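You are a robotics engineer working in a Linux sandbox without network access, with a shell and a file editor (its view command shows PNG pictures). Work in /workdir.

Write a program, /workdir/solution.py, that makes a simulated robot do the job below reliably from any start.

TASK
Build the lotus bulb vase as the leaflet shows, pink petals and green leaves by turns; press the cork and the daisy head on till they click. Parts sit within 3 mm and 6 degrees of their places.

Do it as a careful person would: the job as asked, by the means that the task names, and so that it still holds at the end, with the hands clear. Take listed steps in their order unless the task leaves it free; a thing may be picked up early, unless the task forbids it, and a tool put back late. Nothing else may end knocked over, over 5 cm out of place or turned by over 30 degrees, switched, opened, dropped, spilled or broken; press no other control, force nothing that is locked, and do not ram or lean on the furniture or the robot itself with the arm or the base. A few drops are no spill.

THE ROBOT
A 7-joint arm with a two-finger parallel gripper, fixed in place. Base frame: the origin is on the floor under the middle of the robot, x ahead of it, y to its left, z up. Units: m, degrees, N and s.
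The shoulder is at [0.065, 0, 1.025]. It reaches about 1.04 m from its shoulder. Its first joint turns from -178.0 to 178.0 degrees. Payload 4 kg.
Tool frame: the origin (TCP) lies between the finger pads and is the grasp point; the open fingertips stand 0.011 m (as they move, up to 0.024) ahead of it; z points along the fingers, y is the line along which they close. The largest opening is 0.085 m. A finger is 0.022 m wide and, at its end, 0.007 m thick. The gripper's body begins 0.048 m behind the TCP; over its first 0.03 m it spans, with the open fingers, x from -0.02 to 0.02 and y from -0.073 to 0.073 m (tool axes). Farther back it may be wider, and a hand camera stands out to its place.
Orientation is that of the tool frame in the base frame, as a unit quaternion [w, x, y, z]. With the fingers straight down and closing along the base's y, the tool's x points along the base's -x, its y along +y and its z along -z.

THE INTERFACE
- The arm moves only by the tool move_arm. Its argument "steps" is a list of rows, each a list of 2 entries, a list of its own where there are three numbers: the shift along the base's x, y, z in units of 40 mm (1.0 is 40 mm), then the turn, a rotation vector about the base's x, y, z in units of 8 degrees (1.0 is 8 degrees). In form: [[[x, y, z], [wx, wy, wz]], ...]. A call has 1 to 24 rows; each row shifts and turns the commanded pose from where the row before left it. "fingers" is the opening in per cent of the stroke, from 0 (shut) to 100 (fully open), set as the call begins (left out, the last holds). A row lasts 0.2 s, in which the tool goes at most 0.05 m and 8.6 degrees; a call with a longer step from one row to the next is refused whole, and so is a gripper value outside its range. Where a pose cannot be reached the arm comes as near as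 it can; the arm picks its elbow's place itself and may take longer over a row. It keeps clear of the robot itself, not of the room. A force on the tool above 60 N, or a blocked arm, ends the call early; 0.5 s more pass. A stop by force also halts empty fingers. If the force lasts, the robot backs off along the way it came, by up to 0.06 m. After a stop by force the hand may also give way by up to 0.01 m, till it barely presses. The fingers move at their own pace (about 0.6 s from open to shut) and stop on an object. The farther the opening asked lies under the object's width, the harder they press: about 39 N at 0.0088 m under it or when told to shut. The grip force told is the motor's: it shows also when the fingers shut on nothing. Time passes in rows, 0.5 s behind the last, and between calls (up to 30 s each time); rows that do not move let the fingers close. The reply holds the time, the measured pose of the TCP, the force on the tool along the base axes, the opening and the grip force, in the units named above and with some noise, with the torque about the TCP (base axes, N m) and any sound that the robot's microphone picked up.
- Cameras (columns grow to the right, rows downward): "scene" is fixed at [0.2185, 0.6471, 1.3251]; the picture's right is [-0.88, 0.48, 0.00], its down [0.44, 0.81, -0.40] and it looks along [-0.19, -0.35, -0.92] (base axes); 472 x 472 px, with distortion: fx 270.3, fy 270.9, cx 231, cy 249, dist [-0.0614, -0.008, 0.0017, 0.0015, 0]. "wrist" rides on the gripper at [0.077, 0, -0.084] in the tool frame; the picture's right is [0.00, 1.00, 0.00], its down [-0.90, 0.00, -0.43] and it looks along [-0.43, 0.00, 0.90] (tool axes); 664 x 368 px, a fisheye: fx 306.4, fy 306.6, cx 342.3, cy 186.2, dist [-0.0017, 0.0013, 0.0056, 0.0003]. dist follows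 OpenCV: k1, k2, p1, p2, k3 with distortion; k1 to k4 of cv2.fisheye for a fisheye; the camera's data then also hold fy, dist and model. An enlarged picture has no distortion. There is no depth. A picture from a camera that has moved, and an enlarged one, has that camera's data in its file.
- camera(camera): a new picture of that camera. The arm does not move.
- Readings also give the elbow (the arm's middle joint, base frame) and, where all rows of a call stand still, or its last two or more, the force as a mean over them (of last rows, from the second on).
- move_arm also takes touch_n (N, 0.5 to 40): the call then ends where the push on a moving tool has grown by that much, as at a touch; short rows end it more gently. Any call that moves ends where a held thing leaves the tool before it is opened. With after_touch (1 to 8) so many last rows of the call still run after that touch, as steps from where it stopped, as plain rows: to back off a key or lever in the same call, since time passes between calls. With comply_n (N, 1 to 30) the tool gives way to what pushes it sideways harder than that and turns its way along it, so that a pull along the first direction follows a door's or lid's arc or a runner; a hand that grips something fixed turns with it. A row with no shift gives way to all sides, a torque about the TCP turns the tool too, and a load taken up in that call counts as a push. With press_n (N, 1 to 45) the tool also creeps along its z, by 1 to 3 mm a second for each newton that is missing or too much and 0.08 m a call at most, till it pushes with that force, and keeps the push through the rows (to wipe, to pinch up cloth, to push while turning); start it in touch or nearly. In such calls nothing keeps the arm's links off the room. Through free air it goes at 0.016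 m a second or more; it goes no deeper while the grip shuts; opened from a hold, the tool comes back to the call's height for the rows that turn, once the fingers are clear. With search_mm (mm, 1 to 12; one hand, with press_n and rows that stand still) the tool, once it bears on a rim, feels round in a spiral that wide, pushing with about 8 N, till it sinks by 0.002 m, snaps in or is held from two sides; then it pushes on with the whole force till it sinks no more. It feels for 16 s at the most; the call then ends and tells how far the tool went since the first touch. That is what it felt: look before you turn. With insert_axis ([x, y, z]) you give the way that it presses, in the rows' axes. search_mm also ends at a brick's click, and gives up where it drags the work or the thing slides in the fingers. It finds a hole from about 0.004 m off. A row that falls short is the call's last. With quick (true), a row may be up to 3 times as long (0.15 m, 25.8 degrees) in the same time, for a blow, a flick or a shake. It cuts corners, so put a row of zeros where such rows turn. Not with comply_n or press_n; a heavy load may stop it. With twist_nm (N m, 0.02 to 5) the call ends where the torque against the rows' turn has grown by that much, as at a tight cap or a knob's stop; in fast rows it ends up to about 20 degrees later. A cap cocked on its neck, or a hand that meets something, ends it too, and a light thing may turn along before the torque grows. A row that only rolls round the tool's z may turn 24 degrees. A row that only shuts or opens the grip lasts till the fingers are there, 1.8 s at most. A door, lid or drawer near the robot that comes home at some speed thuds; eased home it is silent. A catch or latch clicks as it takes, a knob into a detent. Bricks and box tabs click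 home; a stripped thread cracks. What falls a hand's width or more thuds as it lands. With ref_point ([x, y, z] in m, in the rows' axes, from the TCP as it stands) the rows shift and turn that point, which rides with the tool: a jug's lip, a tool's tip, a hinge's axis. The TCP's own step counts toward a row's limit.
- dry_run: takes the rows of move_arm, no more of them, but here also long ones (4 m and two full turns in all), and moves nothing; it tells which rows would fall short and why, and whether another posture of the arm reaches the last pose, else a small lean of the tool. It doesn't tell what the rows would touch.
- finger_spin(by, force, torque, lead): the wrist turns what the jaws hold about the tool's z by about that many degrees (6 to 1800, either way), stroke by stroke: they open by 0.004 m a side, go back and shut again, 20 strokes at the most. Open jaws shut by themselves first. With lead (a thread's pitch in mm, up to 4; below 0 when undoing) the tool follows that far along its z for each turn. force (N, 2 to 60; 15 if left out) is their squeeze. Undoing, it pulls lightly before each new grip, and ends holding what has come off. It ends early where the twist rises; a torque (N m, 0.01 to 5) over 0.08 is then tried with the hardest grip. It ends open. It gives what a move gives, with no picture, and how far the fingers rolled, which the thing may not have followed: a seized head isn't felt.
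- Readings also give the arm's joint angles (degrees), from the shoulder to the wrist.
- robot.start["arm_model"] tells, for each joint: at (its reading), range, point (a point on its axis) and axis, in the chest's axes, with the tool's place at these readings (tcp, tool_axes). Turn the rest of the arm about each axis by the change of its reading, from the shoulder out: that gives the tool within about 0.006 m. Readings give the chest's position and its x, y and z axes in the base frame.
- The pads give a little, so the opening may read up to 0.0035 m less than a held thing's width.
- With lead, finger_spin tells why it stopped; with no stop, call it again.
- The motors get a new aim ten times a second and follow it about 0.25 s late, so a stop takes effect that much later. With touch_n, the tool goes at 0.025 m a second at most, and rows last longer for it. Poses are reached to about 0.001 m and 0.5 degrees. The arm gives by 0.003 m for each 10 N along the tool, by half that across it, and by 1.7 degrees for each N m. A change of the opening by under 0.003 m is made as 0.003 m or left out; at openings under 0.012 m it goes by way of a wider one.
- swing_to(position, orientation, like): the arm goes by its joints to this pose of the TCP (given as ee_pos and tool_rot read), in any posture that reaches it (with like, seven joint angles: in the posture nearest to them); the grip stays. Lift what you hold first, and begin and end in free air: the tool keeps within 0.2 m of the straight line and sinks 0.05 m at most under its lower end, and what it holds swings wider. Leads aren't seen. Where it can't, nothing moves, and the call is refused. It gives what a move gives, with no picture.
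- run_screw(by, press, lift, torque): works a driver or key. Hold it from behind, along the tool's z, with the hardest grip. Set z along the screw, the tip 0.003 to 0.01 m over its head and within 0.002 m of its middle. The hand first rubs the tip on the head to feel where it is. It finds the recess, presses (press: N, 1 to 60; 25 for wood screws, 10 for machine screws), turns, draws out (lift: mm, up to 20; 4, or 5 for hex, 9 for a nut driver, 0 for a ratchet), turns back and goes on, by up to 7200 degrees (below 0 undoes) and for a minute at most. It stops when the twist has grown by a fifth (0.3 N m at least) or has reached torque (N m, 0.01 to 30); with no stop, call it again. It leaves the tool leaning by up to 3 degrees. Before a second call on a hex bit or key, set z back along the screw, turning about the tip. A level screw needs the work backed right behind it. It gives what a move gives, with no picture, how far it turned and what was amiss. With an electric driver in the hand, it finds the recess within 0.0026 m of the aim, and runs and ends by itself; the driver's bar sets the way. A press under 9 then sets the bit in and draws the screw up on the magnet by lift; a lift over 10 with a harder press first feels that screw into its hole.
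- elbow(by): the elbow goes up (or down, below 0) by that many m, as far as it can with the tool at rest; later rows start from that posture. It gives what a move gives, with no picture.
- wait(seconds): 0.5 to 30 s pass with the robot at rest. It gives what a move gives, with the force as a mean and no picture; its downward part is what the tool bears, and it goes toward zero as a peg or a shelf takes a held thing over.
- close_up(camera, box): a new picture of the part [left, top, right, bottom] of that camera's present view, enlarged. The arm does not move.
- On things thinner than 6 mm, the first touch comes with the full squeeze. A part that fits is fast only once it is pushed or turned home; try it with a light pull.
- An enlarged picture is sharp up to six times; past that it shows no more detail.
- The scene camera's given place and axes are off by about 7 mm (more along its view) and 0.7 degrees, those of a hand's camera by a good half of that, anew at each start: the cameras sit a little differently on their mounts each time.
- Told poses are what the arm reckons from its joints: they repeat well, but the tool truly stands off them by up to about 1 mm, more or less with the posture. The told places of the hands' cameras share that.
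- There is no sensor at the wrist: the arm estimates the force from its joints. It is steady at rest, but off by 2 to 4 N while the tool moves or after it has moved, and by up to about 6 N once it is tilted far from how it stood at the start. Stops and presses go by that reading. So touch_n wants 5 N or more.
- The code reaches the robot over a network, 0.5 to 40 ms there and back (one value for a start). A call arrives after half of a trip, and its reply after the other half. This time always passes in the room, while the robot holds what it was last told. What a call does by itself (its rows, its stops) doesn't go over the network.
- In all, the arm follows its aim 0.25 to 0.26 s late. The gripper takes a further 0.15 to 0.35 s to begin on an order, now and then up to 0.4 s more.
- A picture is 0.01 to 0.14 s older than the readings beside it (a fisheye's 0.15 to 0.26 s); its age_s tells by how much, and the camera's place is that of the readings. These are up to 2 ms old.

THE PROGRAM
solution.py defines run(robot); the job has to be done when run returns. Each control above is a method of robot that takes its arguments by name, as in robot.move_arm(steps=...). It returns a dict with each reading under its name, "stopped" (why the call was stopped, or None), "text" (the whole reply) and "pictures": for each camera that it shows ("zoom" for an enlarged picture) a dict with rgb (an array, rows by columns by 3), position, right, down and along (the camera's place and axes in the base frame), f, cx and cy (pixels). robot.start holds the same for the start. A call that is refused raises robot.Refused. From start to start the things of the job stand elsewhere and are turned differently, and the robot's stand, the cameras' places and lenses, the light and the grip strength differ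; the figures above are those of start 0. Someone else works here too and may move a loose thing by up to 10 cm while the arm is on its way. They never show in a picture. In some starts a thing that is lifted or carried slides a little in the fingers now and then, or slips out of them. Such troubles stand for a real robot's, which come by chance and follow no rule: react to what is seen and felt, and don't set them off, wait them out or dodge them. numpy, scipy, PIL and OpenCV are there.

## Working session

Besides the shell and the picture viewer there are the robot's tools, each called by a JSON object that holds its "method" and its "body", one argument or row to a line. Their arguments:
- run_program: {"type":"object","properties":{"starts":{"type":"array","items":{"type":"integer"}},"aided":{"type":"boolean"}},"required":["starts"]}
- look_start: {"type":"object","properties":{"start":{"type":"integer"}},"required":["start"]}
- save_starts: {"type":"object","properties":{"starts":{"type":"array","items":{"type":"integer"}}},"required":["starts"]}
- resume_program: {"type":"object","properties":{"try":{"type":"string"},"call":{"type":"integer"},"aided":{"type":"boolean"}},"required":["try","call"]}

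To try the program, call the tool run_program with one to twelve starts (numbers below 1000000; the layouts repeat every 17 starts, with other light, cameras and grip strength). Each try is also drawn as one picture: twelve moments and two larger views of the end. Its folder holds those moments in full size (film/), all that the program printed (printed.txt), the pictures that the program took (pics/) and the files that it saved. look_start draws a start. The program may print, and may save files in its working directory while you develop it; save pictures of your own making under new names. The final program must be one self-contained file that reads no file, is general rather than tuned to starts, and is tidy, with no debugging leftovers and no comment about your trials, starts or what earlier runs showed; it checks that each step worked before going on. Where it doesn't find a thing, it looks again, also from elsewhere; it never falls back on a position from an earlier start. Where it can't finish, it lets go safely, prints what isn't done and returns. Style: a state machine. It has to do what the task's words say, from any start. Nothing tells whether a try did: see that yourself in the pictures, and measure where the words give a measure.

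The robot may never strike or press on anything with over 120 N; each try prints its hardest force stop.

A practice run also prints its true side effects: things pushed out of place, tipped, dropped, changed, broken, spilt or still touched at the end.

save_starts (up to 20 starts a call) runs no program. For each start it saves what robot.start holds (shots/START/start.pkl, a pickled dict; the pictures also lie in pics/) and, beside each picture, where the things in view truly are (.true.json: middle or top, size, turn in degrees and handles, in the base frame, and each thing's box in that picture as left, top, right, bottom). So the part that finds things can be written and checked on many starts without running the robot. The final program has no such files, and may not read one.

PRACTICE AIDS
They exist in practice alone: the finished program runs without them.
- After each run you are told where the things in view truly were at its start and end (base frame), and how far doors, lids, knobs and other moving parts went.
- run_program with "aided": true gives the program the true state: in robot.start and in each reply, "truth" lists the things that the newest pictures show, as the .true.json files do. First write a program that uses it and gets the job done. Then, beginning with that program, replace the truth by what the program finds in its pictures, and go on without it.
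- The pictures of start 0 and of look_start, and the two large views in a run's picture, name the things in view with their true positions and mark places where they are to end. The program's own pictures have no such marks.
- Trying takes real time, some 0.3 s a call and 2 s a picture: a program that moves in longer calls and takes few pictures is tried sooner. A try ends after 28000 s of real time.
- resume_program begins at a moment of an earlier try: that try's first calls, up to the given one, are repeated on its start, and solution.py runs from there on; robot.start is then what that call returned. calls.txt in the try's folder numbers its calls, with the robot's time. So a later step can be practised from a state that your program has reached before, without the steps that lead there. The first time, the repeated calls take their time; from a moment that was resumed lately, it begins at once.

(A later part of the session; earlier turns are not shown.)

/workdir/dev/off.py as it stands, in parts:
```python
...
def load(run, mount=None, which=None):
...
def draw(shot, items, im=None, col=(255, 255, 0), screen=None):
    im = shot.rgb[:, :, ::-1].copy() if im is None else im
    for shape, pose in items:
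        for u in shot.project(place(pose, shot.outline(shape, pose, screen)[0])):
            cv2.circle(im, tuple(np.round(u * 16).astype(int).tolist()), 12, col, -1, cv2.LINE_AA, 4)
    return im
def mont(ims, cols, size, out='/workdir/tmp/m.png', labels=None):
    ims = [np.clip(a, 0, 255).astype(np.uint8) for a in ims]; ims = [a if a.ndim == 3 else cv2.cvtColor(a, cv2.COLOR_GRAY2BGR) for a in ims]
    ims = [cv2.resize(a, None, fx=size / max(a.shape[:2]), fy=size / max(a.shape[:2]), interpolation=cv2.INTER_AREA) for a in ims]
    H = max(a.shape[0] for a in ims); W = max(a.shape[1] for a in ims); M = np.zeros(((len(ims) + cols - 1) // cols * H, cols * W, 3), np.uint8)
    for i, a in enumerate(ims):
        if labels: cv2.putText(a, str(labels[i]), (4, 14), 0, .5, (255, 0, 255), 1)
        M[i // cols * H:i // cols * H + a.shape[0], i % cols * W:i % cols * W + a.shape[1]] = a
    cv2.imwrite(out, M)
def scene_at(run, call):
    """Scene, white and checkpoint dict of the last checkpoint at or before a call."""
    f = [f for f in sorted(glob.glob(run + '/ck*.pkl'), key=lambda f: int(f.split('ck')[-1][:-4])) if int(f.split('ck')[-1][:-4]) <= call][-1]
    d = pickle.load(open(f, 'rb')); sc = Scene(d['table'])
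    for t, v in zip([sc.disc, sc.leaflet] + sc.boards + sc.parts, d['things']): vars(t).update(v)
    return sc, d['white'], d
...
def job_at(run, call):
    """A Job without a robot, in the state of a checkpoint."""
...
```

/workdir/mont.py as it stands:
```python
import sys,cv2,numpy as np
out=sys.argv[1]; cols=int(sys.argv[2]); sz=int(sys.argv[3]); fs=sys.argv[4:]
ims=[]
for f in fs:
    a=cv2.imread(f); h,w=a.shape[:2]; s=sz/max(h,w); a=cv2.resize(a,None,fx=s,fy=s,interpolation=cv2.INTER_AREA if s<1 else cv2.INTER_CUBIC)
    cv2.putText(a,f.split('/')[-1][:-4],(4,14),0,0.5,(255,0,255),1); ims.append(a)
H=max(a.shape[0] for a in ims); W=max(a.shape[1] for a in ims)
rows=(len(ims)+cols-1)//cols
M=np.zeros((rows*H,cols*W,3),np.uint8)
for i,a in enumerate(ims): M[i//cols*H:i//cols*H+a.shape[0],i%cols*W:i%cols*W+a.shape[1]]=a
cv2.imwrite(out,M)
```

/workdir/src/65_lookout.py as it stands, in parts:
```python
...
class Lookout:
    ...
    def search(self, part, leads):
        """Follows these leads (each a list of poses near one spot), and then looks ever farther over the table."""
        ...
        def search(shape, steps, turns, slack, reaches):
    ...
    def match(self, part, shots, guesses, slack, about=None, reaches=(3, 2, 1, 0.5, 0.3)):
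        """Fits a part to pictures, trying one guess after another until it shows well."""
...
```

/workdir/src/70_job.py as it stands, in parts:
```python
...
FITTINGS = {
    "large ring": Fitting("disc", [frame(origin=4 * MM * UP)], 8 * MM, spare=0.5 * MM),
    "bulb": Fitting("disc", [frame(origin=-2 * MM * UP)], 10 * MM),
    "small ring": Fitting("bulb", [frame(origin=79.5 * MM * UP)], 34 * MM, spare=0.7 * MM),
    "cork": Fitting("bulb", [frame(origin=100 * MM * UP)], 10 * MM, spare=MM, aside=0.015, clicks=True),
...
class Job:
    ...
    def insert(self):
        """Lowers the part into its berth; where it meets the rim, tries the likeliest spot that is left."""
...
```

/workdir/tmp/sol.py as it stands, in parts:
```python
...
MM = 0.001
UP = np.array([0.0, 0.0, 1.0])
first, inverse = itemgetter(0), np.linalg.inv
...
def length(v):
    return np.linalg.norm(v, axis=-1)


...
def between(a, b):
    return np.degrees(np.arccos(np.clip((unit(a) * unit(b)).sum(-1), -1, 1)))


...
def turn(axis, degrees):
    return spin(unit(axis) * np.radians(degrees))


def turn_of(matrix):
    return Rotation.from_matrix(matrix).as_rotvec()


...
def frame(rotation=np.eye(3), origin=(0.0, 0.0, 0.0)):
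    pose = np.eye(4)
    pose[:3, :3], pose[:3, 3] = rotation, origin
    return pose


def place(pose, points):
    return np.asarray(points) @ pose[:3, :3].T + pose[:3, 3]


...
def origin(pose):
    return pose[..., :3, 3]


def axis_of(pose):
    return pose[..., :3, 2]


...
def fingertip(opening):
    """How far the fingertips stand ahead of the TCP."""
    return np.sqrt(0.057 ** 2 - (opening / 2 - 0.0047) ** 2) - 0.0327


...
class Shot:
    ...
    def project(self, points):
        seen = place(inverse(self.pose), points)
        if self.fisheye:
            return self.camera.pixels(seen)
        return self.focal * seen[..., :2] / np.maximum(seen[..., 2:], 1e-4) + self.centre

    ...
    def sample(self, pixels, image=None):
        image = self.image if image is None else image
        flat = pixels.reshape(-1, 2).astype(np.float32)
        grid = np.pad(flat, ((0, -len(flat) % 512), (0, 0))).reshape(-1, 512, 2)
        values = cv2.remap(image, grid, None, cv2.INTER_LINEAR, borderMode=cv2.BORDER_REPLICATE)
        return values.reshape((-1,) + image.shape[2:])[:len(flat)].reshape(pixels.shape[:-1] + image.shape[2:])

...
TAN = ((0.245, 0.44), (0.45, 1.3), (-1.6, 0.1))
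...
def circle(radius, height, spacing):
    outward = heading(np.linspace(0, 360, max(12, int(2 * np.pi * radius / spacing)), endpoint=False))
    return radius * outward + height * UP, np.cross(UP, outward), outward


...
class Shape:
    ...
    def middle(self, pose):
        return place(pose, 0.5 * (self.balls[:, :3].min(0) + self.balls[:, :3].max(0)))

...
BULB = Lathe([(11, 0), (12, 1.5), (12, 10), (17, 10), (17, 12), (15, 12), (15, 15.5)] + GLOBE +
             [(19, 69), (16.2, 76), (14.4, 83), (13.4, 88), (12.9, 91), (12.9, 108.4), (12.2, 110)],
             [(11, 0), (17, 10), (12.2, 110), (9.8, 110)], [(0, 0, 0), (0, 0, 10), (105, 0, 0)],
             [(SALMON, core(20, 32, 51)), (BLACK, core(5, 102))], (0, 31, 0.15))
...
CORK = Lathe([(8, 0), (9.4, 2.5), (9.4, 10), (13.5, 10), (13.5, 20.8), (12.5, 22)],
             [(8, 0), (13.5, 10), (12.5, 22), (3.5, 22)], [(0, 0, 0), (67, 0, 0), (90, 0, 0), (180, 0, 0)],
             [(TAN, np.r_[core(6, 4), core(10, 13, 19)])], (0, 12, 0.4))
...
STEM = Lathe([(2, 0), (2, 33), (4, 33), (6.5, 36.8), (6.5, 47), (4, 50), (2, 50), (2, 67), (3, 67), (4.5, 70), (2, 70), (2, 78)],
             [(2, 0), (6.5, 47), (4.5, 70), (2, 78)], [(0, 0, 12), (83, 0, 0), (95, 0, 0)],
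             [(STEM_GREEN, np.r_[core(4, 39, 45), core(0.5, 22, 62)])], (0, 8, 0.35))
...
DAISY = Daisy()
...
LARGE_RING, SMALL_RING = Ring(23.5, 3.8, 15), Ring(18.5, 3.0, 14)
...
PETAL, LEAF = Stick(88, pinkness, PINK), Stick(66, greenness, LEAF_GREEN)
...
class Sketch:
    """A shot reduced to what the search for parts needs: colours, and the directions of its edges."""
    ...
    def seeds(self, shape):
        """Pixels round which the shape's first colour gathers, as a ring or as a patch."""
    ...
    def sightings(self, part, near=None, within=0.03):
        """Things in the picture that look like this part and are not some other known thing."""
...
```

```bash
cd /workdir && grep -v "^     #\|       at " runs/056_start88/log.txt | cut -c1-200 | grep -n "missing\|study\|LOCATE" | head -30
```

```text
8:   missing ['cork']
57:LOCATE cork #127 cpu 45
58:   study cork False 0.35/0.22 [361.7 519.1 776.6] axis az 41 tilt 96.1 x tilt 173.9 sunk 14.5 from [366. 516. 781.] shots [36, 37, 38] cpu 55
59:   study cork False 0.23/0.19 [292.4 513.6 779.6] axis az 131 tilt 83.1 x tilt 172.9 sunk 11.5 from [253. 482. 789.] shots [40, 41, 42] cpu 67
60:   study cork False 0.36/0.20 [287.9 442.7 774.7] axis az -61 tilt 107.6 x tilt 162.4 sunk 18.1 from [288. 473. 791.] shots [43, 44, 45] cpu 76
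61:   study cork False 0.24/0.21 [286.1 446.6 791.2] axis az -49 tilt 74.2 x tilt 164.2 sunk -0.3 from [326. 408. 791.] shots [48, 49, 50] cpu 88
62:   study cork False 0.26/0.31 [126.5 839.1 770.6] axis az 63 tilt 5.3 x tilt 91.6 sunk 0.7 from [126. 829. 773.] shots [56, 57, 58] cpu 99
63:   study cork False 0.29/0.38 [435.6 435.6 777.6] axis az 41 tilt 104.2 x tilt 165.7 sunk 14.7 from [430. 440. 780.] shots [60, 61, 62] cpu 108
64:   study cork False 0.40/0.31 [287.7 440.9 771.6] axis az -49 tilt 75.6 x tilt 165.6 sunk 19.3 from [283. 439. 781.] shots [67, 68, 69] cpu 120
65:   study cork False 0.30/0.18 [287.5 510.4 775. ] axis az 131 tilt 73.7 x tilt 163.6 sunk 15.8 from [310. 459. 791.] shots [71, 72, 73] cpu 133
66:   study cork False 0.34/0.35 [189.7 777.6 769.6] axis az 54 tilt 4.7 x tilt 93.3 sunk 1.6 from [195. 776. 771.] shots [75, 76, 77] cpu 143
67:   study cork False 0.27/0.21 [402.1 472.2 779.1] axis az 41 tilt 94.8 x tilt 175.2 sunk 11.9 from [396. 482. 791.] shots [79, 80, 81] cpu 156
68:   study cork True 0.76/0.52 [646.6 -46.4 779.4] axis az -128 tilt 0.9 x tilt 89.4 sunk -0.7 from [647. -46. 779.] shots [94, 95, 96] cpu 168
```

```bash
cd /workdir && python3 mont.py tmp/m.png 3 520 runs/056_start76/o025_c_bulb.jpg runs/056_start76/o027_bulb.jpg runs/056_start76/o030_bulb.jpg runs/056_start76/o036_bulb.jpg runs/056_start76/o046_bulb.jpg runs/056_start76/o024_bulb.jpg; sed -n 445,500p runs/056_start84/log.txt | cut -c1-170; sed -n 60,75p runs/056_start76/log.txt | cut -c1-200 | grep "#"
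```

```text
   measure bulb 0.73/0.70 [ 0.66 -0.52  0.01] mm [-0.1 -0.2 -0. ] deg shot 101
   measure cork 0.60/0.36 [0.   0.12 0.  ] mm [-0. -0. -0.] deg shot 102
   measure stem 0.65/0.75 [ 0.18 -0.19  0.12] mm [ 0.  -1.9  0. ] deg shot 103
   off [ 0.18 -0.19  0.12] mm [ 0.  -1.9  0. ] deg
CHOOSE stem #477 cpu 79
APPROACH daisy #477 cpu 79
   plan w17 cost 0.00 lean 0->2 roll 48->40 final ('stem', 0) [ 0.  0. 36.] pitch 0 open 31 cpu 79
   confirm daisy True 0.94/0.81 [452.6  92.6 779.1] tilt 0.0 moved [-0.3 -0.1  0. ] shot 104
GRASP daisy #481 cpu 80
     #483 5 {'touch_n': 7} z807.7 F [-2.1, -0.3, 1.1] w30.4 0.0 |  | 
     #484 3 {'touch_n': 7} z804.0 F [-0.5, -0.5, 1.8] w30.4 0.1 |  | 
     #485 3 {'fingers': 9.411764705882353} z804.0 F [-0.7, 0.5, -0.7] w16.8 36.4 |  | 
CARRY daisy #486 cpu 80
   measure daisy 0.78/0.68 [0.12 0.23 0.01] mm [ 1.  -0.6 -0.2] deg shot 106
   measure bulb 0.73/0.65 [-0.38  0.24 -0.03] mm [-0.1 -0.1 -0. ] deg shot 108
   measure cork 0.65/0.83 [ 0.51  0.2  -0.08] mm [-0.   0.1 -0. ] deg shot 109
   measure stem 0.76/0.76 [0.05 0.07 0.02] mm [-0.5 -0.3 -0. ] deg shot 110
INSERT daisy #495 cpu 83
     #496 24 {'touch_n': 9} z998.3 F [-1.1, -0.4, 0.1] w16.8 37.0 |  | 
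     #497 1 {'touch_n': 9} z996.8 F [-1.0, 0.2, -0.2] w16.8 36.7 |  | 
       at [1.5 0.5 9.8] aim [-0.  0.]
     #498 9 {'touch_n': 9} z996.6 F [0.3, -1.2, -1.0] w16.8 36.7 |  | 
       at [ 0.8 -0.1  9.6] aim [-0.  0.]
     #499 9 {'touch_n': 9} z996.6 F [-0.1, 0.7, -0.4] w16.8 36.3 |  | 
       at [0.8 0.1 9.6] aim [-0.  0.]
     #500 9 {'touch_n': 9} z996.4 F [-1.3, -1.0, -0.1] w16.8 36.6 |  | 
       at [0.6 0.2 9.4] aim [-0.  0.]
     #501 9 {'touch_n': 9} z997.0 F [1.0, -1.5, 0.6] w16.8 36.5 |  | 
       at [ 0.6  0.1 10. ] aim [-0.  0.]
     #502 8 {'touch_n': 9} z996.7 F [0.4, -1.3, -0.5] w16.8 37.0 |  | 
       at [ 0.1 -0.   9.7] aim [-0.  0.]
     #503 12 {'touch_n': 5} z995.9 F [-1.4, 0.6, 0.8] w16.8 36.8 | stopped in row 6: the force on the tool changed by as much as was asked | 
       at [0.9 0.3 8.9] aim [-0.  0.]
     #506 3 {} z995.9 F [-0.7, -1.4, 8.9] w16.8 36.3 |  | 
     #507 3 {} z995.8 F [-0.5, -2.0, 11.4] w16.8 36.7 |  | 
     #508 3 {} z995.9 F [-0.9, -0.7, 13.1] w16.8 36.6 |  | 
     #509 3 {} z994.6 F [0.2, 0.2, 14.4] w16.8 36.0 |  | 
     #510 3 {} z994.3 F [-0.1, -0.3, 15.5] w16.8 36.7 |  | 
     #511 3 {} z994.0 F [0.0, 0.8, 18.4] w16.8 36.4 |  | 
     #512 3 {} z993.9 F [-0.1, 1.5, 21.7] w16.8 36.4 |  | 
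     #513 3 {} z993.3 F [-1.3, 0.8, 21.9] w16.8 37.2 |  | 
     #514 3 {} z992.8 F [0.0, 0.8, 27.3] w16.8 36.8 |  | 
     #515 3 {} z992.6 F [-1.0, 2.2, 28.7] w16.8 36.6 |  | 
     #516 3 {} z992.2 F [-0.8, 1.3, 29.8] w16.8 37.0 |  | 
     #517 3 {} z992.9 F [0.2, 1.8, 34.0] w16.8 36.9 |  | 
     #518 3 {} z992.6 F [-1.4, 1.8, 35.9] w16.8 37.2 |  | 
     #519 3 {} z992.7 F [-0.6, 2.8, 32.4] w16.8 37.1 |  | 
     #520 3 {} z992.8 F [-0.5, 2.0, 29.8] w16.8 37.1 |  | 
     #521 3 {} z993.0 F [-1.0, 2.8, 26.9] w16.8 36.6 |  | 
     #522 3 {} z992.9 F [-0.2, 1.7, 23.2] w16.8 36.8 |  | 
     #523 3 {} z992.8 F [-1.5, 1.1, 20.7] w16.8 36.5 |  | 
     #524 3 {} z993.2 F [0.8, 1.3, 17.1] w16.8 36.7 |  | 
     #525 3 {} z993.2 F [1.3, 1.0, 14.3] w16.8 37.3 |  | 
     #526 3 {} z993.2 F [1.0, 1.2, 11.7] w16.8 36.8 |  | 
     #531 5 {'touch_n': 9} z996.7 F [-1.1, -1.0, -1.5] w16.8 37.0 |  | 
       at [-0.8 -0.2  9.7] aim [-0.3  0. ]
     #110 8 {'touch_n': 9} z842.1 F [2.9, 0.3, -0.7] w58.5 21.2 |  | 
     #111 8 {'touch_n': 9} z842.1 F [3.4, -0.2, 0.1] w58.5 20.8 |  | 
     #112 8 {'touch_n': 9} z842.5 F [4.2, 0.7, 0.5] w58.5 21.1 |  | 
     #113 8 {'touch_n': 9} z841.7 F [3.5, 0.5, 0.6] w58.5 21.4 |  | 
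     #114 9 {'touch_n': 9} z841.3 F [2.1, 0.9, 0.7] w58.5 21.1 |  | 
     #115 9 {'touch_n': 9} z841.6 F [3.4, -0.2, 0.1] w58.5 21.3 |  | 
     #116 15 {'touch_n': 5} z840.0 F [2.3, -0.6, 1.1] w58.5 20.9 | stopped in row 5: the force on the tool changed by as much as was asked | 
     #118 5 {'touch_n': 9} z841.9 F [1.9, 0.3, 1.9] w58.5 21.2 |  | 
```

View /workdir/tmp/m.png

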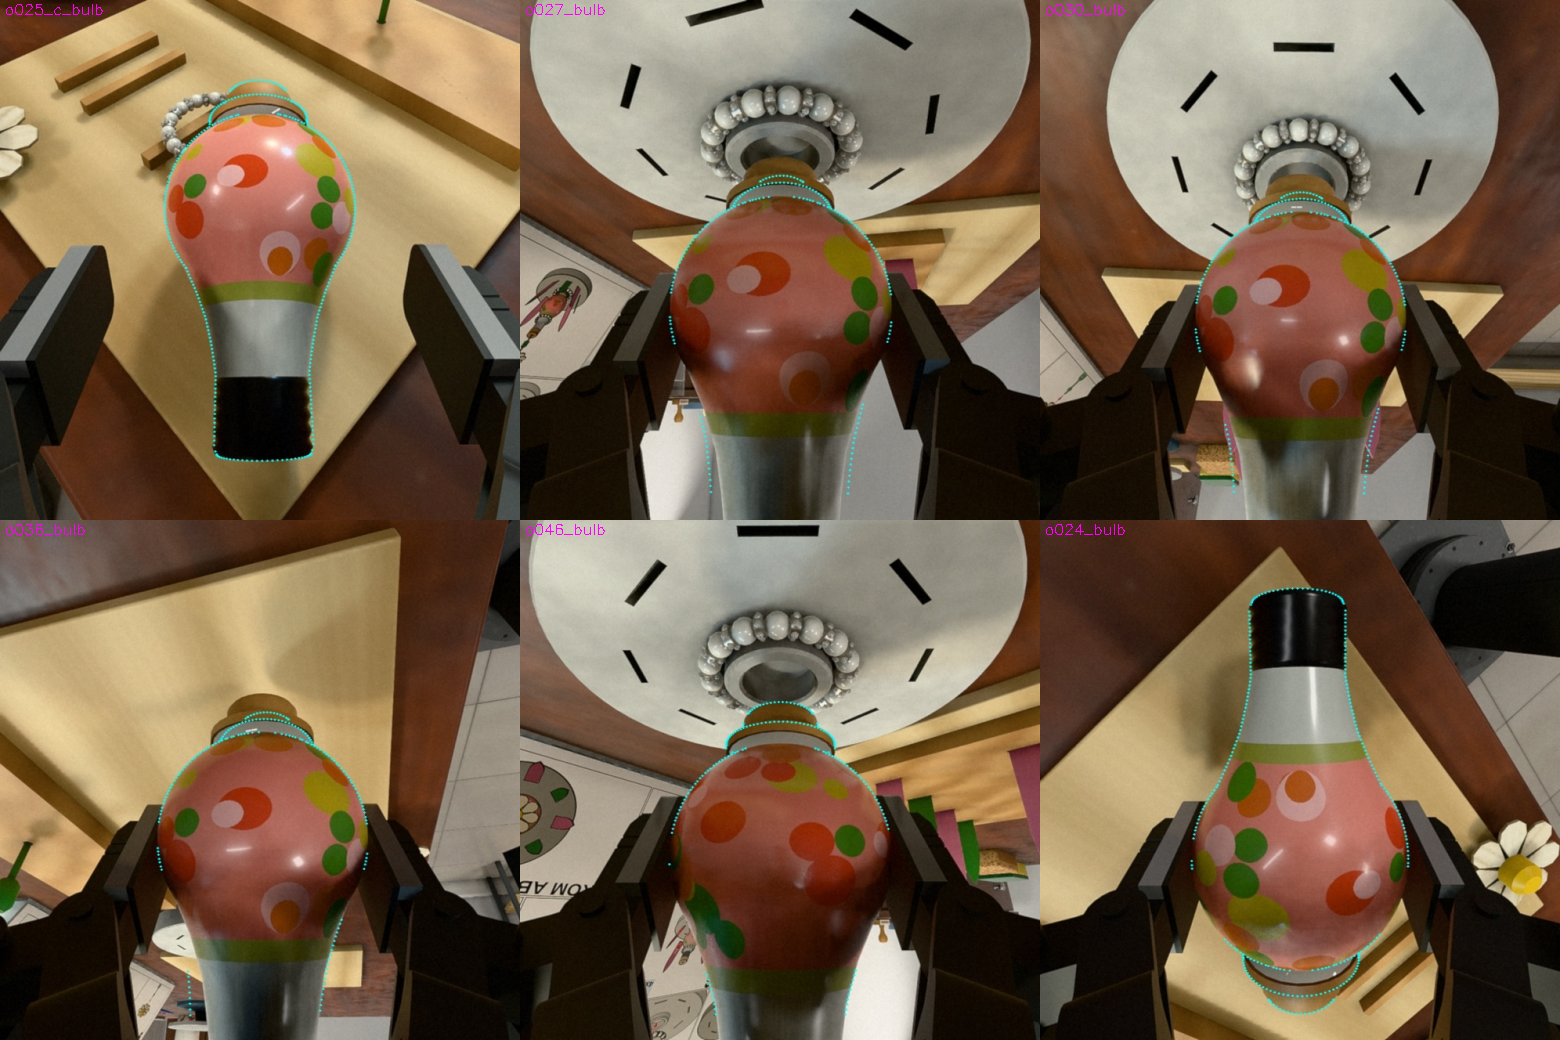

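```bash
cd /workdir && cat dev/off.py | head -60; ls runs/056_start76/held* runs/056_start76/ck* | head -20
```

```text
# offline helpers: load saved shots as Shot objects
import sys, glob, pickle, types, time
src = ''.join(open(f).read() for f in sorted(glob.glob('/workdir/src/*.py')))
open('/workdir/tmp/sol.py', 'w').write(src); sys.path.insert(0, '/workdir/tmp')
from sol import *
import sol
np.set_printoptions(precision=2, suppress=True, linewidth=200)
class FakeCam(Camera):
    def __init__(s, mount): s.mount = mount; s.lens = None
def load(run, mount=None, which=None):
    cam = FakeCam(mount); shots = {}
    for f in sorted(glob.glob(run + '/shot*.pkl')):
        n = int(f[-7:-4])
        d = pickle.load(open(f, 'rb'))
        if d['lens']: cam.lens = d['lens']
        if which is not None and n not in which: continue
        s = Shot.__new__(Shot); s.rgb = cv2.imdecode(d['rgb'], 1); s.n = n
        s.camera = cam if mount is not None else FakeCam(d['mount']); s.camera.lens = cam.lens
        s.image = cv2.GaussianBlur(s.rgb.astype(np.float32), (0, 0), 0.9); s.size = np.array(s.rgb.shape[1::-1])
        for k in ('fisheye', 'focal', 'centre', 'hand', 'opening'): setattr(s, k, d[k])
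        s.extra = d; s.mask = None; s.echoes = []; shots[n] = s
    return shots
def draw(shot, items, im=None, col=(255, 255, 0), screen=None):
    im = shot.rgb[:, :, ::-1].copy() if im is None else im
    for shape, pose in items:
        for u in shot.project(place(pose, shot.outline(shape, pose, screen)[0])):
            cv2.circle(im, tuple(np.round(u * 16).astype(int).tolist()), 12, col, -1, cv2.LINE_AA, 4)
    return im
def mont(ims, cols, size, out='/workdir/tmp/m.png', labels=None):
    ims = [np.clip(a, 0, 255).astype(np.uint8) for a in ims]; ims = [a if a.ndim == 3 else cv2.cvtColor(a, cv2.COLOR_GRAY2BGR) for a in ims]
    ims = [cv2.resize(a, None, fx=size / max(a.shape[:2]), fy=size / max(a.shape[:2]), interpolation=cv2.INTER_AREA) for a in ims]
    H = max(a.shape[0] for a in ims); W = max(a.shape[1] for a in ims); M = np.zeros(((len(ims) + cols - 1) // cols * H, cols * W, 3), np.uint8)
    for i, a in enumerate(ims):
        if labels: cv2.putText(a, str(labels[i]), (4, 14), 0, .5, (255, 0, 255), 1)
        M[i // cols * H:i // cols * H + a.shape[0], i % cols * W:i % cols * W + a.shape[1]] = a
    cv2.imwrite(out, M)
def scene_at(run, call):
    """Scene, white and checkpoint dict of the last checkpoint at or before a call."""
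    f = [f for f in sorted(glob.glob(run + '/ck*.pkl'), key=lambda f: int(f.split('ck')[-1][:-4])) if int(f.split('ck')[-1][:-4]) <= call][-1]
    d = pickle.load(open(f, 'rb')); sc = Scene(d['table'])
    for t, v in zip([sc.disc, sc.leaflet] + sc.boards + sc.parts, d['things']): vars(t).update(v)
    return sc, d['white'], d
class _R: pass
def job_at(run, call):
    """A Job without a robot, in the state of a checkpoint."""
    r = _R(); r.start = pickle.load(open('/workdir/shots/0/start.pkl', 'rb')); job = Job(r)
    sc, white, d = scene_at(run, call)
    for t, v in zip([job.scene.disc, job.scene.leaflet] + job.scene.boards + job.scene.parts, d['things']): vars(t).update(v)
    job.scene.table = d['table']; job.camera.mount = d['mount']; job.lookout.white = white; job.arm.shoulder = d['shoulder']; job.arm.links = d['links']
    job.arm.aim = job.arm.pose = d['aim']; job.arm.joints[6] = job.arm.posture(d['aim'])[4]
    for i, s in d['seated'].items(): job.seated[job.scene.parts[i]] = next(b for b in job.free_seats(job.scene.parts[i].name) if b.seat == s)
    return job
runs/056_start76/ck045.pkl
runs/056_start76/ck068.pkl
runs/056_start76/ck394.pkl
runs/056_start76/ck415.pkl
runs/056_start76/ck457.pkl
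runs/056_start76/ck492.pkl
runs/056_start76/ck539.pkl
runs/056_start76/ck569.pkl
runs/056_start76/ck597.pkl
runs/056_start76/ck620.pkl
runs/056_start76/ck651.pkl
runs/056_start76/ck676.pkl
runs/056_start76/ck705.pkl
runs/056_start76/ck730.pkl
runs/056_start76/ck755.pkl
runs/056_start76/ck785.pkl
runs/056_start76/ck823.pkl
runs/056_start76/held018.pkl
runs/056_start76/held024.pkl
runs/056_start76/held027.pkl
```

```bash
cd /workdir && cat > tmp/h76.py <<'E'
import sys; sys.path.insert(0,'dev')
from off import *
run='runs/056_start76'
sh=load(run,which=[26,27]); shot=sh[27]; shot.echoes=[sh[26].image]
name,held,res=pickle.load(open(run+'/held027.pkl','rb'))
job=job_at(run,100); part=job.scene.parts[1]; lk=job.lookout
hand=shot.hand
def d(a,b):
    m=inverse(a)@b; return '%s %s'%(np.round(origin(m)*1000,1), np.round(np.degrees(turn_of(m[:3,:3])),1))
print('held origin',origin(held)*1000,'axis',axis_of(held))
pivot=frame(origin=(fingertip(shot.opening)-8*MM)*UP)
out=[]
for angle in (0,-7,7,-15,15):
  for x,z in ((0,0),(0,4),(0,-4),(4,0),(-4,0),(0,8),(4,4),(-4,4),(-4,8),(4,8)):
    g=pivot@frame(turn([0,1,0],angle),[x*MM,0,z*MM])@inverse(pivot)@held
    m=lk.match(part,[shot],[hand@g],(3,.4,3,1,6,4),hand)
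    h=inverse(hand)@m.pose
    c=place(h,[0,0,.0415])-place(held,[0,0,.0415])
    out.append((m.score,angle,x,z,m,c,np.degrees(turn_of(h[:3,:3]@held[:3,:3].T))))
out.sort(key=lambda o:-o[0])
for o in out[:14]: print('%.2f'%o[0],o[1:4],'%.2f/%.2f'%o[4][:2],'globe moved',o[5]*1000,'rot',o[6])
mont([draw(shot,[(BULB,hand@held)])]+[draw(shot,[(BULB,o[4].pose)]) for o in out[:2]],3,520)
E
python3 tmp/h76.py; sed -n 38,58p runs/056_start76/log.txt | cut -c1-170
```

```text
held origin [26.16  0.08 37.74] axis [-0.64 -0.   -0.77]
0.96 (0, 4, 8) 0.66/0.61 globe moved [5.24 0.01 4.51] rot [-0.01  0.75  0.25]
0.96 (7, 4, 8) 0.66/0.61 globe moved [ 4.57 -0.28  5.98] rot [0.18 1.89 1.3 ]
0.96 (7, 4, 4) 0.64/0.64 globe moved [ 5.22 -0.02  4.25] rot [-0.01  1.06  0.24]
0.95 (0, 4, 4) 0.64/0.61 globe moved [5.28 0.01 4.22] rot [-0.02  0.93  0.32]
0.93 (-7, 4, 8) 0.64/0.58 globe moved [ 5.52 -0.03  4.8 ] rot [ 0.03 -0.52  0.38]
0.91 (-15, 4, 4) 0.66/0.52 globe moved [ 4.72 -0.21  5.54] rot [ -0.01 -14.3   -0.25]
0.91 (-15, 4, 0) 0.67/0.49 globe moved [5.47 0.11 3.63] rot [ -0.01 -14.61   1.22]
0.89 (-15, 4, 8) 0.65/0.47 globe moved [ 4.4  -0.19  6.52] rot [  0.02 -14.17  -1.09]
0.88 (-7, 4, 4) 0.62/0.51 globe moved [ 4.61 -0.24  5.85] rot [ 0.1  -9.03 -1.4 ]
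0.85 (-7, 0, 8) 0.62/0.47 globe moved [2.09 0.01 6.18] rot [-0.01 -3.76  0.42]
0.84 (0, 0, 8) 0.62/0.43 globe moved [2.09 0.03 5.61] rot [-0.07 -2.27  0.44]
0.81 (-7, 4, 0) 0.63/0.37 globe moved [ 5.34 -0.03  0.82] rot [ -0.02 -10.84   0.35]
0.76 (15, 4, 8) 0.62/0.30 globe moved [ 1.74 -0.02  7.61] rot [ 0.1  12.34 -0.59]
0.74 (0, 4, 0) 0.57/0.35 globe moved [3.89 0.06 0.4 ] rot [-0.01 -2.85 -0.02]
     #76 3 {'touch_n': 7} z794.4 F [2.2, 0.5, 2.2] w74.4 0.1 |  | 
     #77 3 {'fingers': 59.99999999999999} z794.8 F [2.6, 0.7, 2.7] w59.1 21.0 |  | 
CARRY bulb #78 cpu 38
   measure bulb 0.80/0.67 [ 0.42 -0.07  0.34] mm [-0.   0.2  0. ] deg shot 24
SET_DOWN bulb #85 cpu 41
     #86 10 {'touch_n': 5} z803.1 F [2.2, 1.8, 2.1] w59.1 21.1 |  | 
RELEASE bulb #86 cpu 41
   short 0.08
APPROACH bulb #89 cpu 41
   plan w60 cost 1.73 lean 65->40 roll 153->-50 final ('disc', 0) [ 3.5  0.  45.6] pitch 40 open 74 cpu 41
   confirm bulb True 0.81/0.62 [559.5 107.9 794. ] tilt 105.0 moved [ 0.4 -0.2  0. ] shot 25
GRASP bulb #95 cpu 42
     #97 5 {'touch_n': 7} z801.1 F [5.1, -2.0, 3.4] w74.7 0.0 |  | 
     #98 2 {'touch_n': 7} z800.4 F [5.0, -2.9, 2.4] w74.7 0.1 |  | 
     #99 3 {'fingers': 59.99999999999999} z800.5 F [5.1, -3.1, 2.5] w58.5 20.7 |  | 
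CARRY bulb #100 cpu 42
   measure bulb 0.66/0.51 [ 9.87  0.48 -4.62] mm [  0.7 -16.4  -0.8] deg shot 27
   disc 1.00 [-0.01  0.55 -0.39] mm [-0. -0. -0.] deg shot 28
INSERT bulb #107 cpu 45
     #108 7 {'touch_n': 9} z841.7 F [2.1, 2.1, -1.3] w58.5 20.6 |  | 
       at [ 0.4  0.3 11.7] aim [ 0. -0.]
```

View /workdir/tmp/m.png

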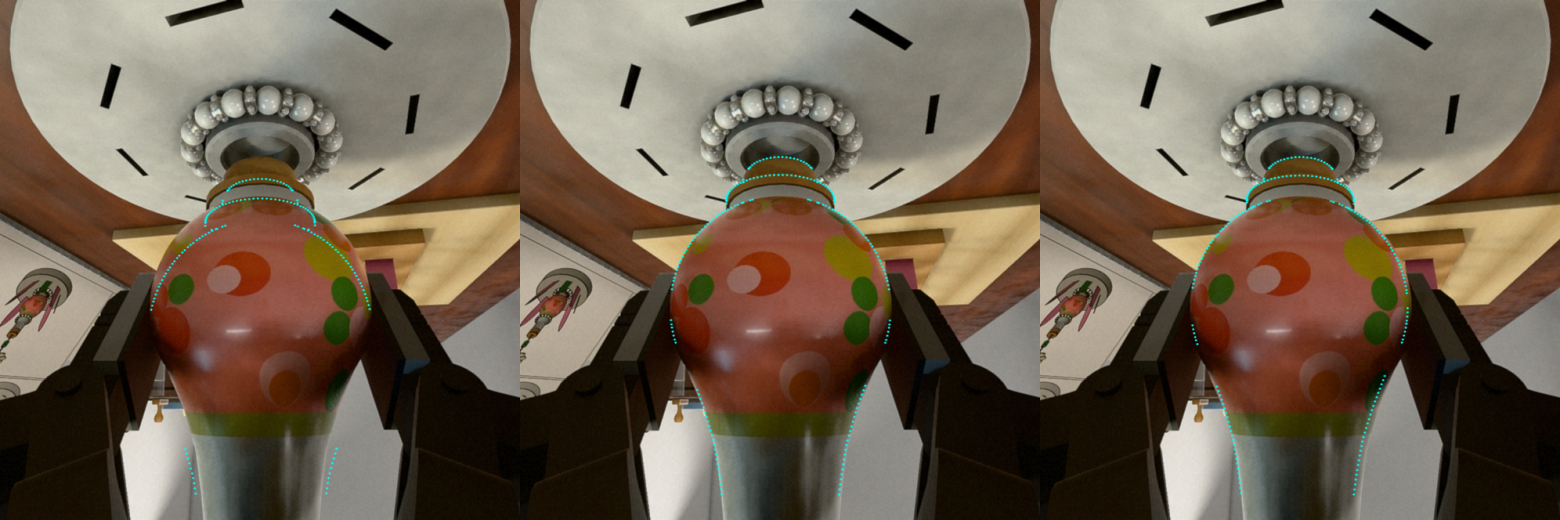

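```bash
cd /workdir && cat > tmp/sl.py <<'E'
import sys; sys.path.insert(0,'dev')
from off import *
SH={'large ring':LARGE_RING,'small ring':SMALL_RING,'bulb':BULB,'cork':CORK,'petal':PETAL,'leaf':LEAF,'stem':STEM,'daisy':DAISY}
n=0
for f in sorted(glob.glob('runs/04[2-9]*/held*.pkl')+glob.glob('runs/05*/held*.pkl')):
    name,a,b=pickle.load(open(f,'rb')); n+=1
    tip=np.array([0,0,.018]); m=b@inverse(a); mv=(place(m,tip)-tip)*1000; rot=np.degrees(turn_of(m[:3,:3]))
    sw=between(axis_of(a),axis_of(b))
    if length(mv)>2.2 or sw>6:
        d=pickle.load(open(f.replace('held','shot'),'rb'))
        print(f[5:-4],name,'move',mv.round(1),'swing %.1f'%sw,'rot',rot.round(0),'g',(-d['hand'][2,:3]).round(2))
print(n)
E
python3 tmp/sl.py
```

```text
042_start56/held093 petal move [ 2.2 -0.  -2. ] swing 3.4 rot [-0.  3. -1.] g [ 0.12 -0.    0.99]
042_start56/held096 petal move [-5.5 -0.1  0.8] swing 14.3 rot [ 0. 14.  0.] g [ 0.18 -0.01  0.98]
042_start61/held063 petal move [ 0.5 -0.   8.6] swing 1.3 rot [0. 1. 1.] g [0.34 0.   0.94]
042_start61/held066 petal move [-2.7 -0.2  4.5] swing 5.8 rot [-0. -6. -0.] g [-0.06 -0.    1.  ]
042_start69/held086 leaf move [ 2.5 -0.1  6.4] swing 3.8 rot [ 0. -4. -1.] g [ 0.08 -0.    1.  ]
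042_start69/held089 leaf move [2.4 0.5 2.3] swing 6.4 rot [-1.  6.  3.] g [ 0.02 -0.01  1.  ]
042_start75/held031 bulb move [-2.5 -0.1  0.5] swing 11.5 rot [  0. -11.   0.] g [-0.42  0.    0.91]
043_start56/held060 petal move [6.6 0.1 0.6] swing 7.7 rot [-0. -8.  1.] g [-0.02 -0.01  1.  ]
044_start61/held060 petal move [ 0.9 -0.2  3.1] swing 0.1 rot [ 0. -0. -1.] g [ 0.26 -0.    0.97]
045_start65/held078 leaf move [1.2 0.  2.4] swing 1.1 rot [ 0. -1. -0.] g [0.55 0.   0.84]
045_start66/held215 stem move [0.8 0.1 2.5] swing 2.2 rot [-0.  2. -0.] g [-0.87 -0.01  0.5 ]
047_start63/held101 stem move [-4.8  0.1 -0.2] swing 16.4 rot [ -1. -16.  -2.] g [-0.02  0.    1.  ]
047_start63/held106 stem move [-0.6  0.2  9.4] swing 0.9 rot [0. 0. 2.] g [-0.3   0.03  0.95]
052_start63/held178 stem move [-3.   0.   1.4] swing 8.6 rot [-0.  9.  0.] g [ 0.5  -0.01  0.87]
053_start68/held025 bulb move [-0.1  0.1  8.2] swing 6.3 rot [-0.  6. -0.] g [ 0. -0.  1.]
053_start73/held025 bulb move [ 4.2 -0.2  0.3] swing 6.5 rot [ 0.  6. -1.] g [-0. -0.  1.]
053_start74/held018 large ring move [2.8 0.  8.5] swing 16.4 rot [-0. 16. -0.] g [-0.  0.  1.]
053_start74/held024 bulb move [-0.6  0.1  8.8] swing 1.0 rot [-0. -1. -0.] g [-0. -0.  1.]
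056_start76/held027 bulb move [2.  0.1 3.3] swing 16.4 rot [ -0. -16.   1.] g [0.64 0.   0.77]
056_start76/held086 petal move [0.1 0.  3.9] swing 1.9 rot [ 0. -2. -0.] g [-0.14  0.    0.99]
056_start76/held092 leaf move [2.5 0.  5.3] swing 0.6 rot [ 0. -1. -0.] g [0.55 0.   0.84]
056_start79/held024 bulb move [0.2 0.  3.4] swing 0.7 rot [ 0.  1. -0.] g [-0. -0.  1.]
056_start82/held081 leaf move [-0.6  0.3  0. ] swing 9.3 rot [-1. -9.  7.] g [ 0.52 -0.08  0.85]
056_start83/held069 petal move [ 2.3 -0.1 -0. ] swing 0.7 rot [1. 1. 2.] g [0.3  0.01 0.95]
056_start84/held112 daisy move [ 0.5  0.  -2.3] swing 0.3 rot [-0.  0. -2.] g [0.02 0.04 1.  ]
056_start88/held124 petal move [-1.  -0.1  2.7] swing 2.5 rot [ 0.  3. -0.] g [ 0.14 -0.    0.99]
473
```

```bash
cd /workdir && python3 mont.py tmp/m.png 3 520 runs/056_start84/o103_stem.jpg runs/056_start84/o106_daisy.jpg runs/056_start84/o110_stem.jpg runs/056_start84/o112_daisy.jpg runs/056_start84/o116_stem.jpg runs/056_start84/o120_daisy.jpg; awk 'NR>=462 && NR<=912' runs/056_start84/log.txt | awk '/touch_n.: 5/{getline a; printf "%s | ", a; m=0; zmin=1e9} /\{\} z/{match($0,/z[0-9.]+/); z=substr($0,RSTART+1,RLENGTH-1); match($0,/F \[[^]]*\]/); f=substr($0,RSTART,RLENGTH); n=split(f,q,/[][, ]+/); if(q[4]+0>m){m=q[4]+0; zz=z; ff=f}} /touch_n.: 9/{ if(m>0){print zz, ff; m=0}} /STRAIGHTEN/{print zz, ff}'
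```

```text
       at [0.9 0.3 8.9] aim [-0.  0.] | 992.6 F [-1.4, 1.8, 35.9]
       at [-0.4  0.4  7. ] aim [-0.3  0. ] | 992.3 F [-0.1, 2.0, 39.5]
       at [ 0.2 -0.6  6.8] aim [-0.  -0.6] | 992.2 F [-2.0, 2.2, 40.5]
       at [-0.6 -0.3  6.8] aim [-0.6 -0.6] | 992.4 F [-2.1, 2.3, 36.0]
       at [1.2 1.  6.5] aim [0.3 0.9] | 992.7 F [-1.6, 2.1, 36.0]
       at [0.1 0.8 6.8] aim [-0.   0.9] | 992.6 F [0.9, 0.9, 37.7]
       at [ 1.3 -0.7  6.5] aim [ 0.9 -0.6] | 992.3 F [-0.8, 0.4, 36.6]
       at [-1.  -0.5  6.7] aim [-0.6 -1.2] | 991.1 F [-0.4, 0.3, 36.2]
       at [ 0.8 -1.   6.8] aim [-0.3 -1.2] | 992.3 F [-0.4, 1.9, 36.2]
       at [-1.3  0.8  6.6] aim [-1.2  0.6] | 992.2 F [-2.2, 1.8, 36.2]
       at [-0.2 -0.7  6.8] aim [-0.3 -1.2] | 992.4 F [-1.4, 1.7, 37.6]
       at [0.3 1.1 6.7] aim [-0.3  1.5] | 992.6 F [-0.4, -0.5, 38.9]
       at [-0.   0.7  8.1] aim [0. 0.] | 985.9 F [0.2, 2.0, 17.5]
```

View /workdir/tmp/m.png

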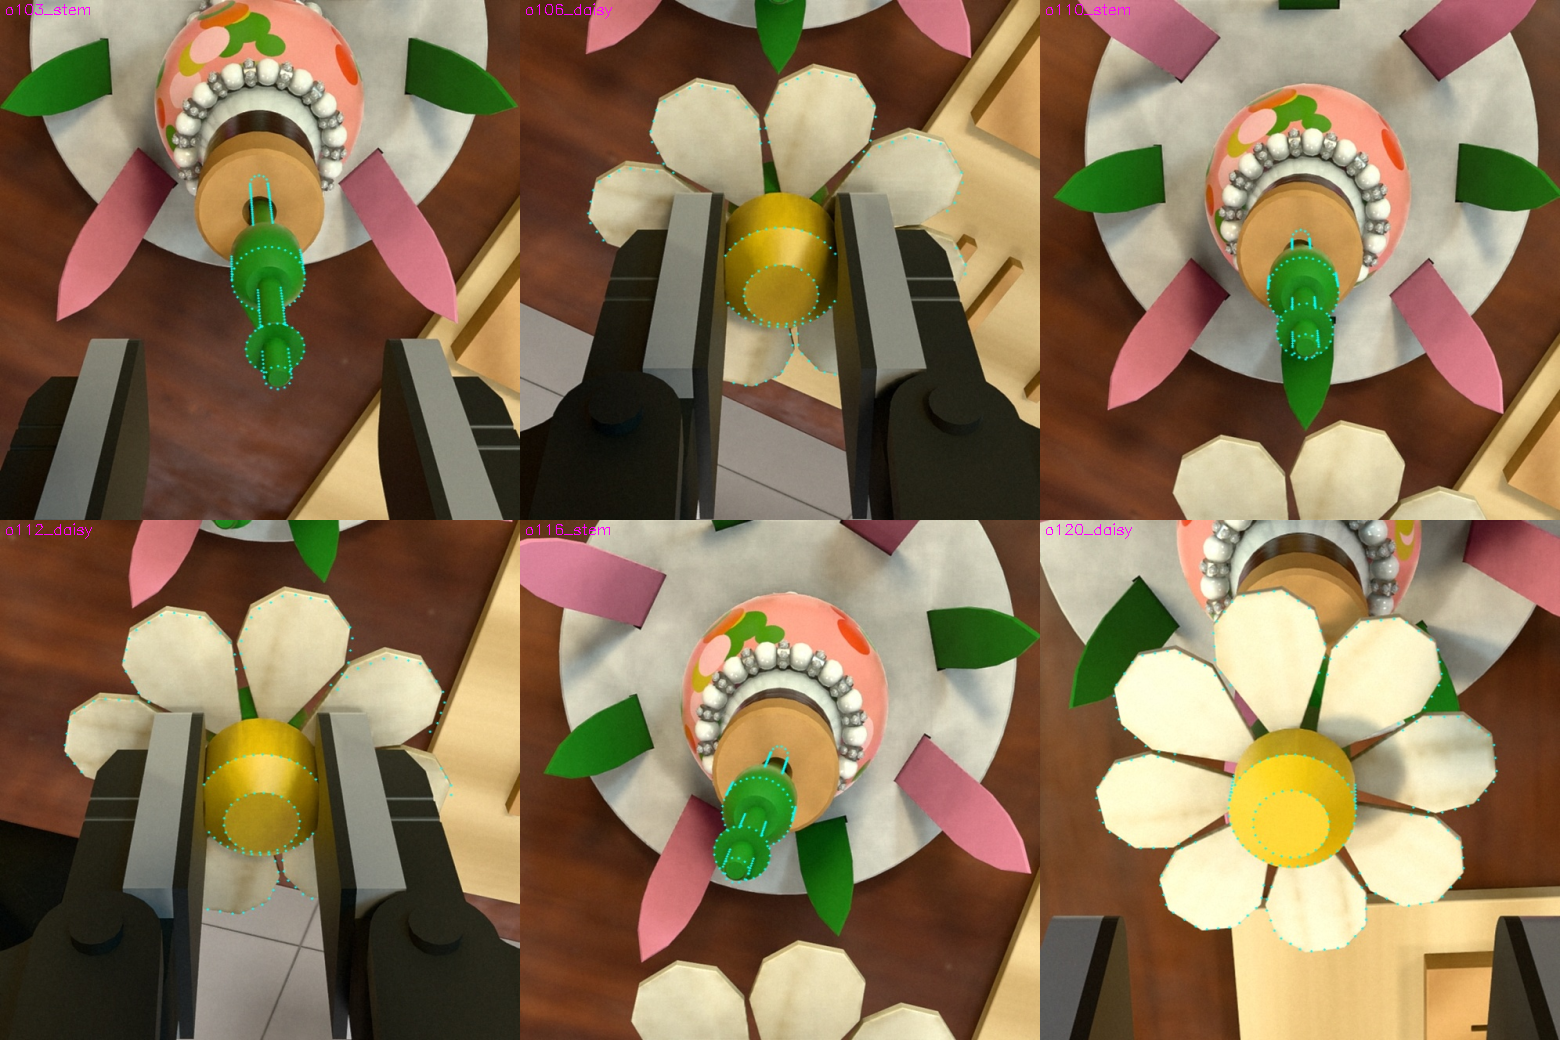

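```bash
cd /workdir && cat > tmp/cnt.py <<'E'
import glob,re,collections
res=collections.defaultdict(list)
for f in sorted(glob.glob('runs/04[2-9]*/log.txt')+glob.glob('runs/05*/log.txt')):
    cur=None
    for l in open(f):
        m=re.match(r'([A-Z_]+) (.*?) #',l)
        if m:
            if cur: res[cur].append((n, m.group(1) in('RELEASE','STRAIGHTEN')))
            cur=m.group(2) if m.group(1)=='INSERT' else None; n=0; prev=9
        elif cur:
            t=re.search(r"'touch_n': (\d+)",l)
            if t:
                if int(t.group(1))==5 and prev==9: n+=1
                prev=int(t.group(1))
for k,v in res.items():
    print(k,'ok',sorted(collections.Counter(n for n,o in v if o).items()),'failed',sorted(collections.Counter(n for n,o in v if not o).items()))
E
python3 tmp/cnt.py; grep -v "^     #" runs/056_start83/log.txt | awk '/CARRY petal #27/,/CHOOSE/' | cut -c1-150 | grep -v "       at" | head -40; grep -v "^     #" runs/056_start82/log.txt | grep -B8 -A8 "does not go in" | grep -v "       at"| cut -c1-150; grep -v "^     #\|     at" runs/056_start82/log.txt | grep -B6 "does not go in" | cut -c1-150
```

```text
large ring ok [(1, 24)] failed [(0, 2)]
bulb ok [(1, 22), (2, 3), (5, 1)] failed [(0, 1), (12, 3)]
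small ring ok [(1, 27)] failed []
cork ok [(1, 26)] failed [(0, 1)]
petal ok [(1, 100), (2, 3), (3, 1), (4, 1), (7, 1)] failed [(5, 10), (12, 1)]
leaf ok [(1, 93), (2, 3)] failed [(5, 2)]
stem ok [(1, 27)] failed [(0, 2)]
daisy ok [(1, 24), (11, 1)] failed [(0, 2), (12, 1)]
CARRY petal #278 cpu 60
   measure petal 0.81/0.96 [ 0.25  1.45 -0.  ] mm [ 2.2 -0.2  3. ] deg shot 63
   disc 1.00 [-0.11 -0.17 -0.04] mm [0. 0. 0.] deg shot 64
RECOVER petal #285 cpu 63 the petal has turned in the fingers
   short 27.81
BACK_OUT petal #285 cpu 63
   plan w18 cost 0.00 lean -1->18 roll -96->-96 final ('petal board', None) [-0.3 -5.1 57.1] pitch 18 open 18 cpu 64
CARRY petal #286 cpu 64
   measure petal 0.75/0.79 [-0.01 -0.69 -0.22] mm [-0.   0.2 -0.7] deg shot 66
   disc 0.89 [ 0.4  -0.07  0.  ] mm [-0.   0.   0.1] deg shot 67
INSERT petal #292 cpu 65
RECOVER petal #395 cpu 66 the petal does not go in
   short 14.25
BACK_OUT petal #395 cpu 66
   plan w18 cost 0.00 lean -1->18 roll -84->-84 final ('petal board', None) [-0.4 -4.4 57.3] pitch 18 open 18 cpu 67
CARRY petal #396 cpu 67
   measure petal 0.79/0.65 [ 0.09 -2.64 -0.66] mm [-0.7 -0.1 -1.9] deg shot 69
   disc 0.86 [-0.07  0.26 -0.03] mm [-0. -0.  0.] deg shot 70
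INSERT petal #402 cpu 69
   rock 2
   rock -4
RELEASE petal #422 cpu 69
   short 1.67
APPROACH petal #425 cpu 69
   plan w18 cost 0.92 lean 20->3 roll -114->12 final ('disc', 0) [-0.  -6.2 57. ] pitch 20 open 32 cpu 69
   confirm petal True 0.93/0.95 [440.5 525.5 811.4] tilt 4.2 moved [-4.2  3.8 -1.7] shot 71
GRASP petal #429 cpu 69
CARRY petal #434 cpu 69
   measure petal 0.94/0.73 [0.46 0.12 0.06] mm [-0.1 -0.6  0.1] deg shot 73
   disc 1.00 [0.57 0.3  0.05] mm [-0.  0. -0.] deg shot 74
INSERT petal #440 cpu 71
RELEASE petal #442 cpu 71
   short -0.08
CHECK petal #445 cpu 71
   disc 1.00 [-0.15 -0.31 -0.03] mm [-0.  0. -0.] deg shot 75
   measure petal 0.33/0.88 [ 0.1  -0.47 -1.19] mm [1.  0.1 0.2] deg shot 76
   off [ 0.1  -0.53 -1.17] mm [-2.   0.1  0.2] deg
CHOOSE petal #448 cpu 71
RECOVER leaf #468 cpu 78 the leaf does not go in
   short 18.42
BACK_OUT leaf #468 cpu 78
   plan w18 cost 0.00 lean -1->32 roll -33->-33 final ('disc', 3) [-0.3  2.8 46.8] pitch 9 open 18 cpu 79
CARRY leaf #469 cpu 79
   measure leaf 0.64/0.60 [ 0.3  -5.28  0.48] mm [-9.3 -0.8 -6.8] deg shot 81
   disc 1.00 [-0.69  0.31  0.03] mm [-0.  -0.  -0.1] deg shot 82
INSERT leaf #476 cpu 82
   confirm leaf True 1.02/0.89 [178.6 539.5 800. ] tilt 0.1 moved [-0.5 -0.4 -0. ] shot 76
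GRASP leaf #387 cpu 71
CARRY leaf #394 cpu 71
   measure leaf 0.87/0.64 [-0.75 -0.99  0.53] mm [-1.8  1.8  7. ] deg shot 78
   disc 1.00 [-0.28 -0.51 -0.02] mm [-0.  -0.   0.1] deg shot 79
INSERT leaf #401 cpu 78
RECOVER leaf #468 cpu 78 the leaf does not go in
```

```bash
cd /workdir && cat > tmp/c88.py <<'E'
import sys; sys.path.insert(0,'dev')
from off import *
run='runs/056_start88'
sc,white,d=scene_at(run,60)
sh=load(run,which=range(10,16)); part=sc.parts[3]; true=np.array([.6465,-.0465,.779]); ims=[]
for n,s in sh.items():
    px=s.project(true)
    if (px<0).any() or (px>s.size).any(): continue
    k=Sketch(s,sc,white); seeds=k.seeds(CORK)
    rgb=s.sample(px[None])[0]; l=np.log((rgb+6)/(white+6))
    print(n,px,'col',l[0]-l[1],l[1]-l[2],l[1],'seed dist',np.sort(length(seeds-px))[:2],len(seeds))
    print([(round(m,2),(CORK.middle(p)*1000).round()) for m,p in k.sightings(part)])
    im=s.rgb[:,:,::-1].copy()
    for u in seeds: cv2.circle(im,tuple(u.astype(int).tolist()),5,(255,0,0),1)
    ims+= [im,255*k.colour(TAN)]
mont(ims,4,400)
E
python3 tmp/c88.py
```

```text
13 [390.87 410.56] col 0.28594378 0.45314878 -0.66920525 seed dist [318.4] 1
[(np.float64(0.42), array([764.,  37., 793.]))]
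```

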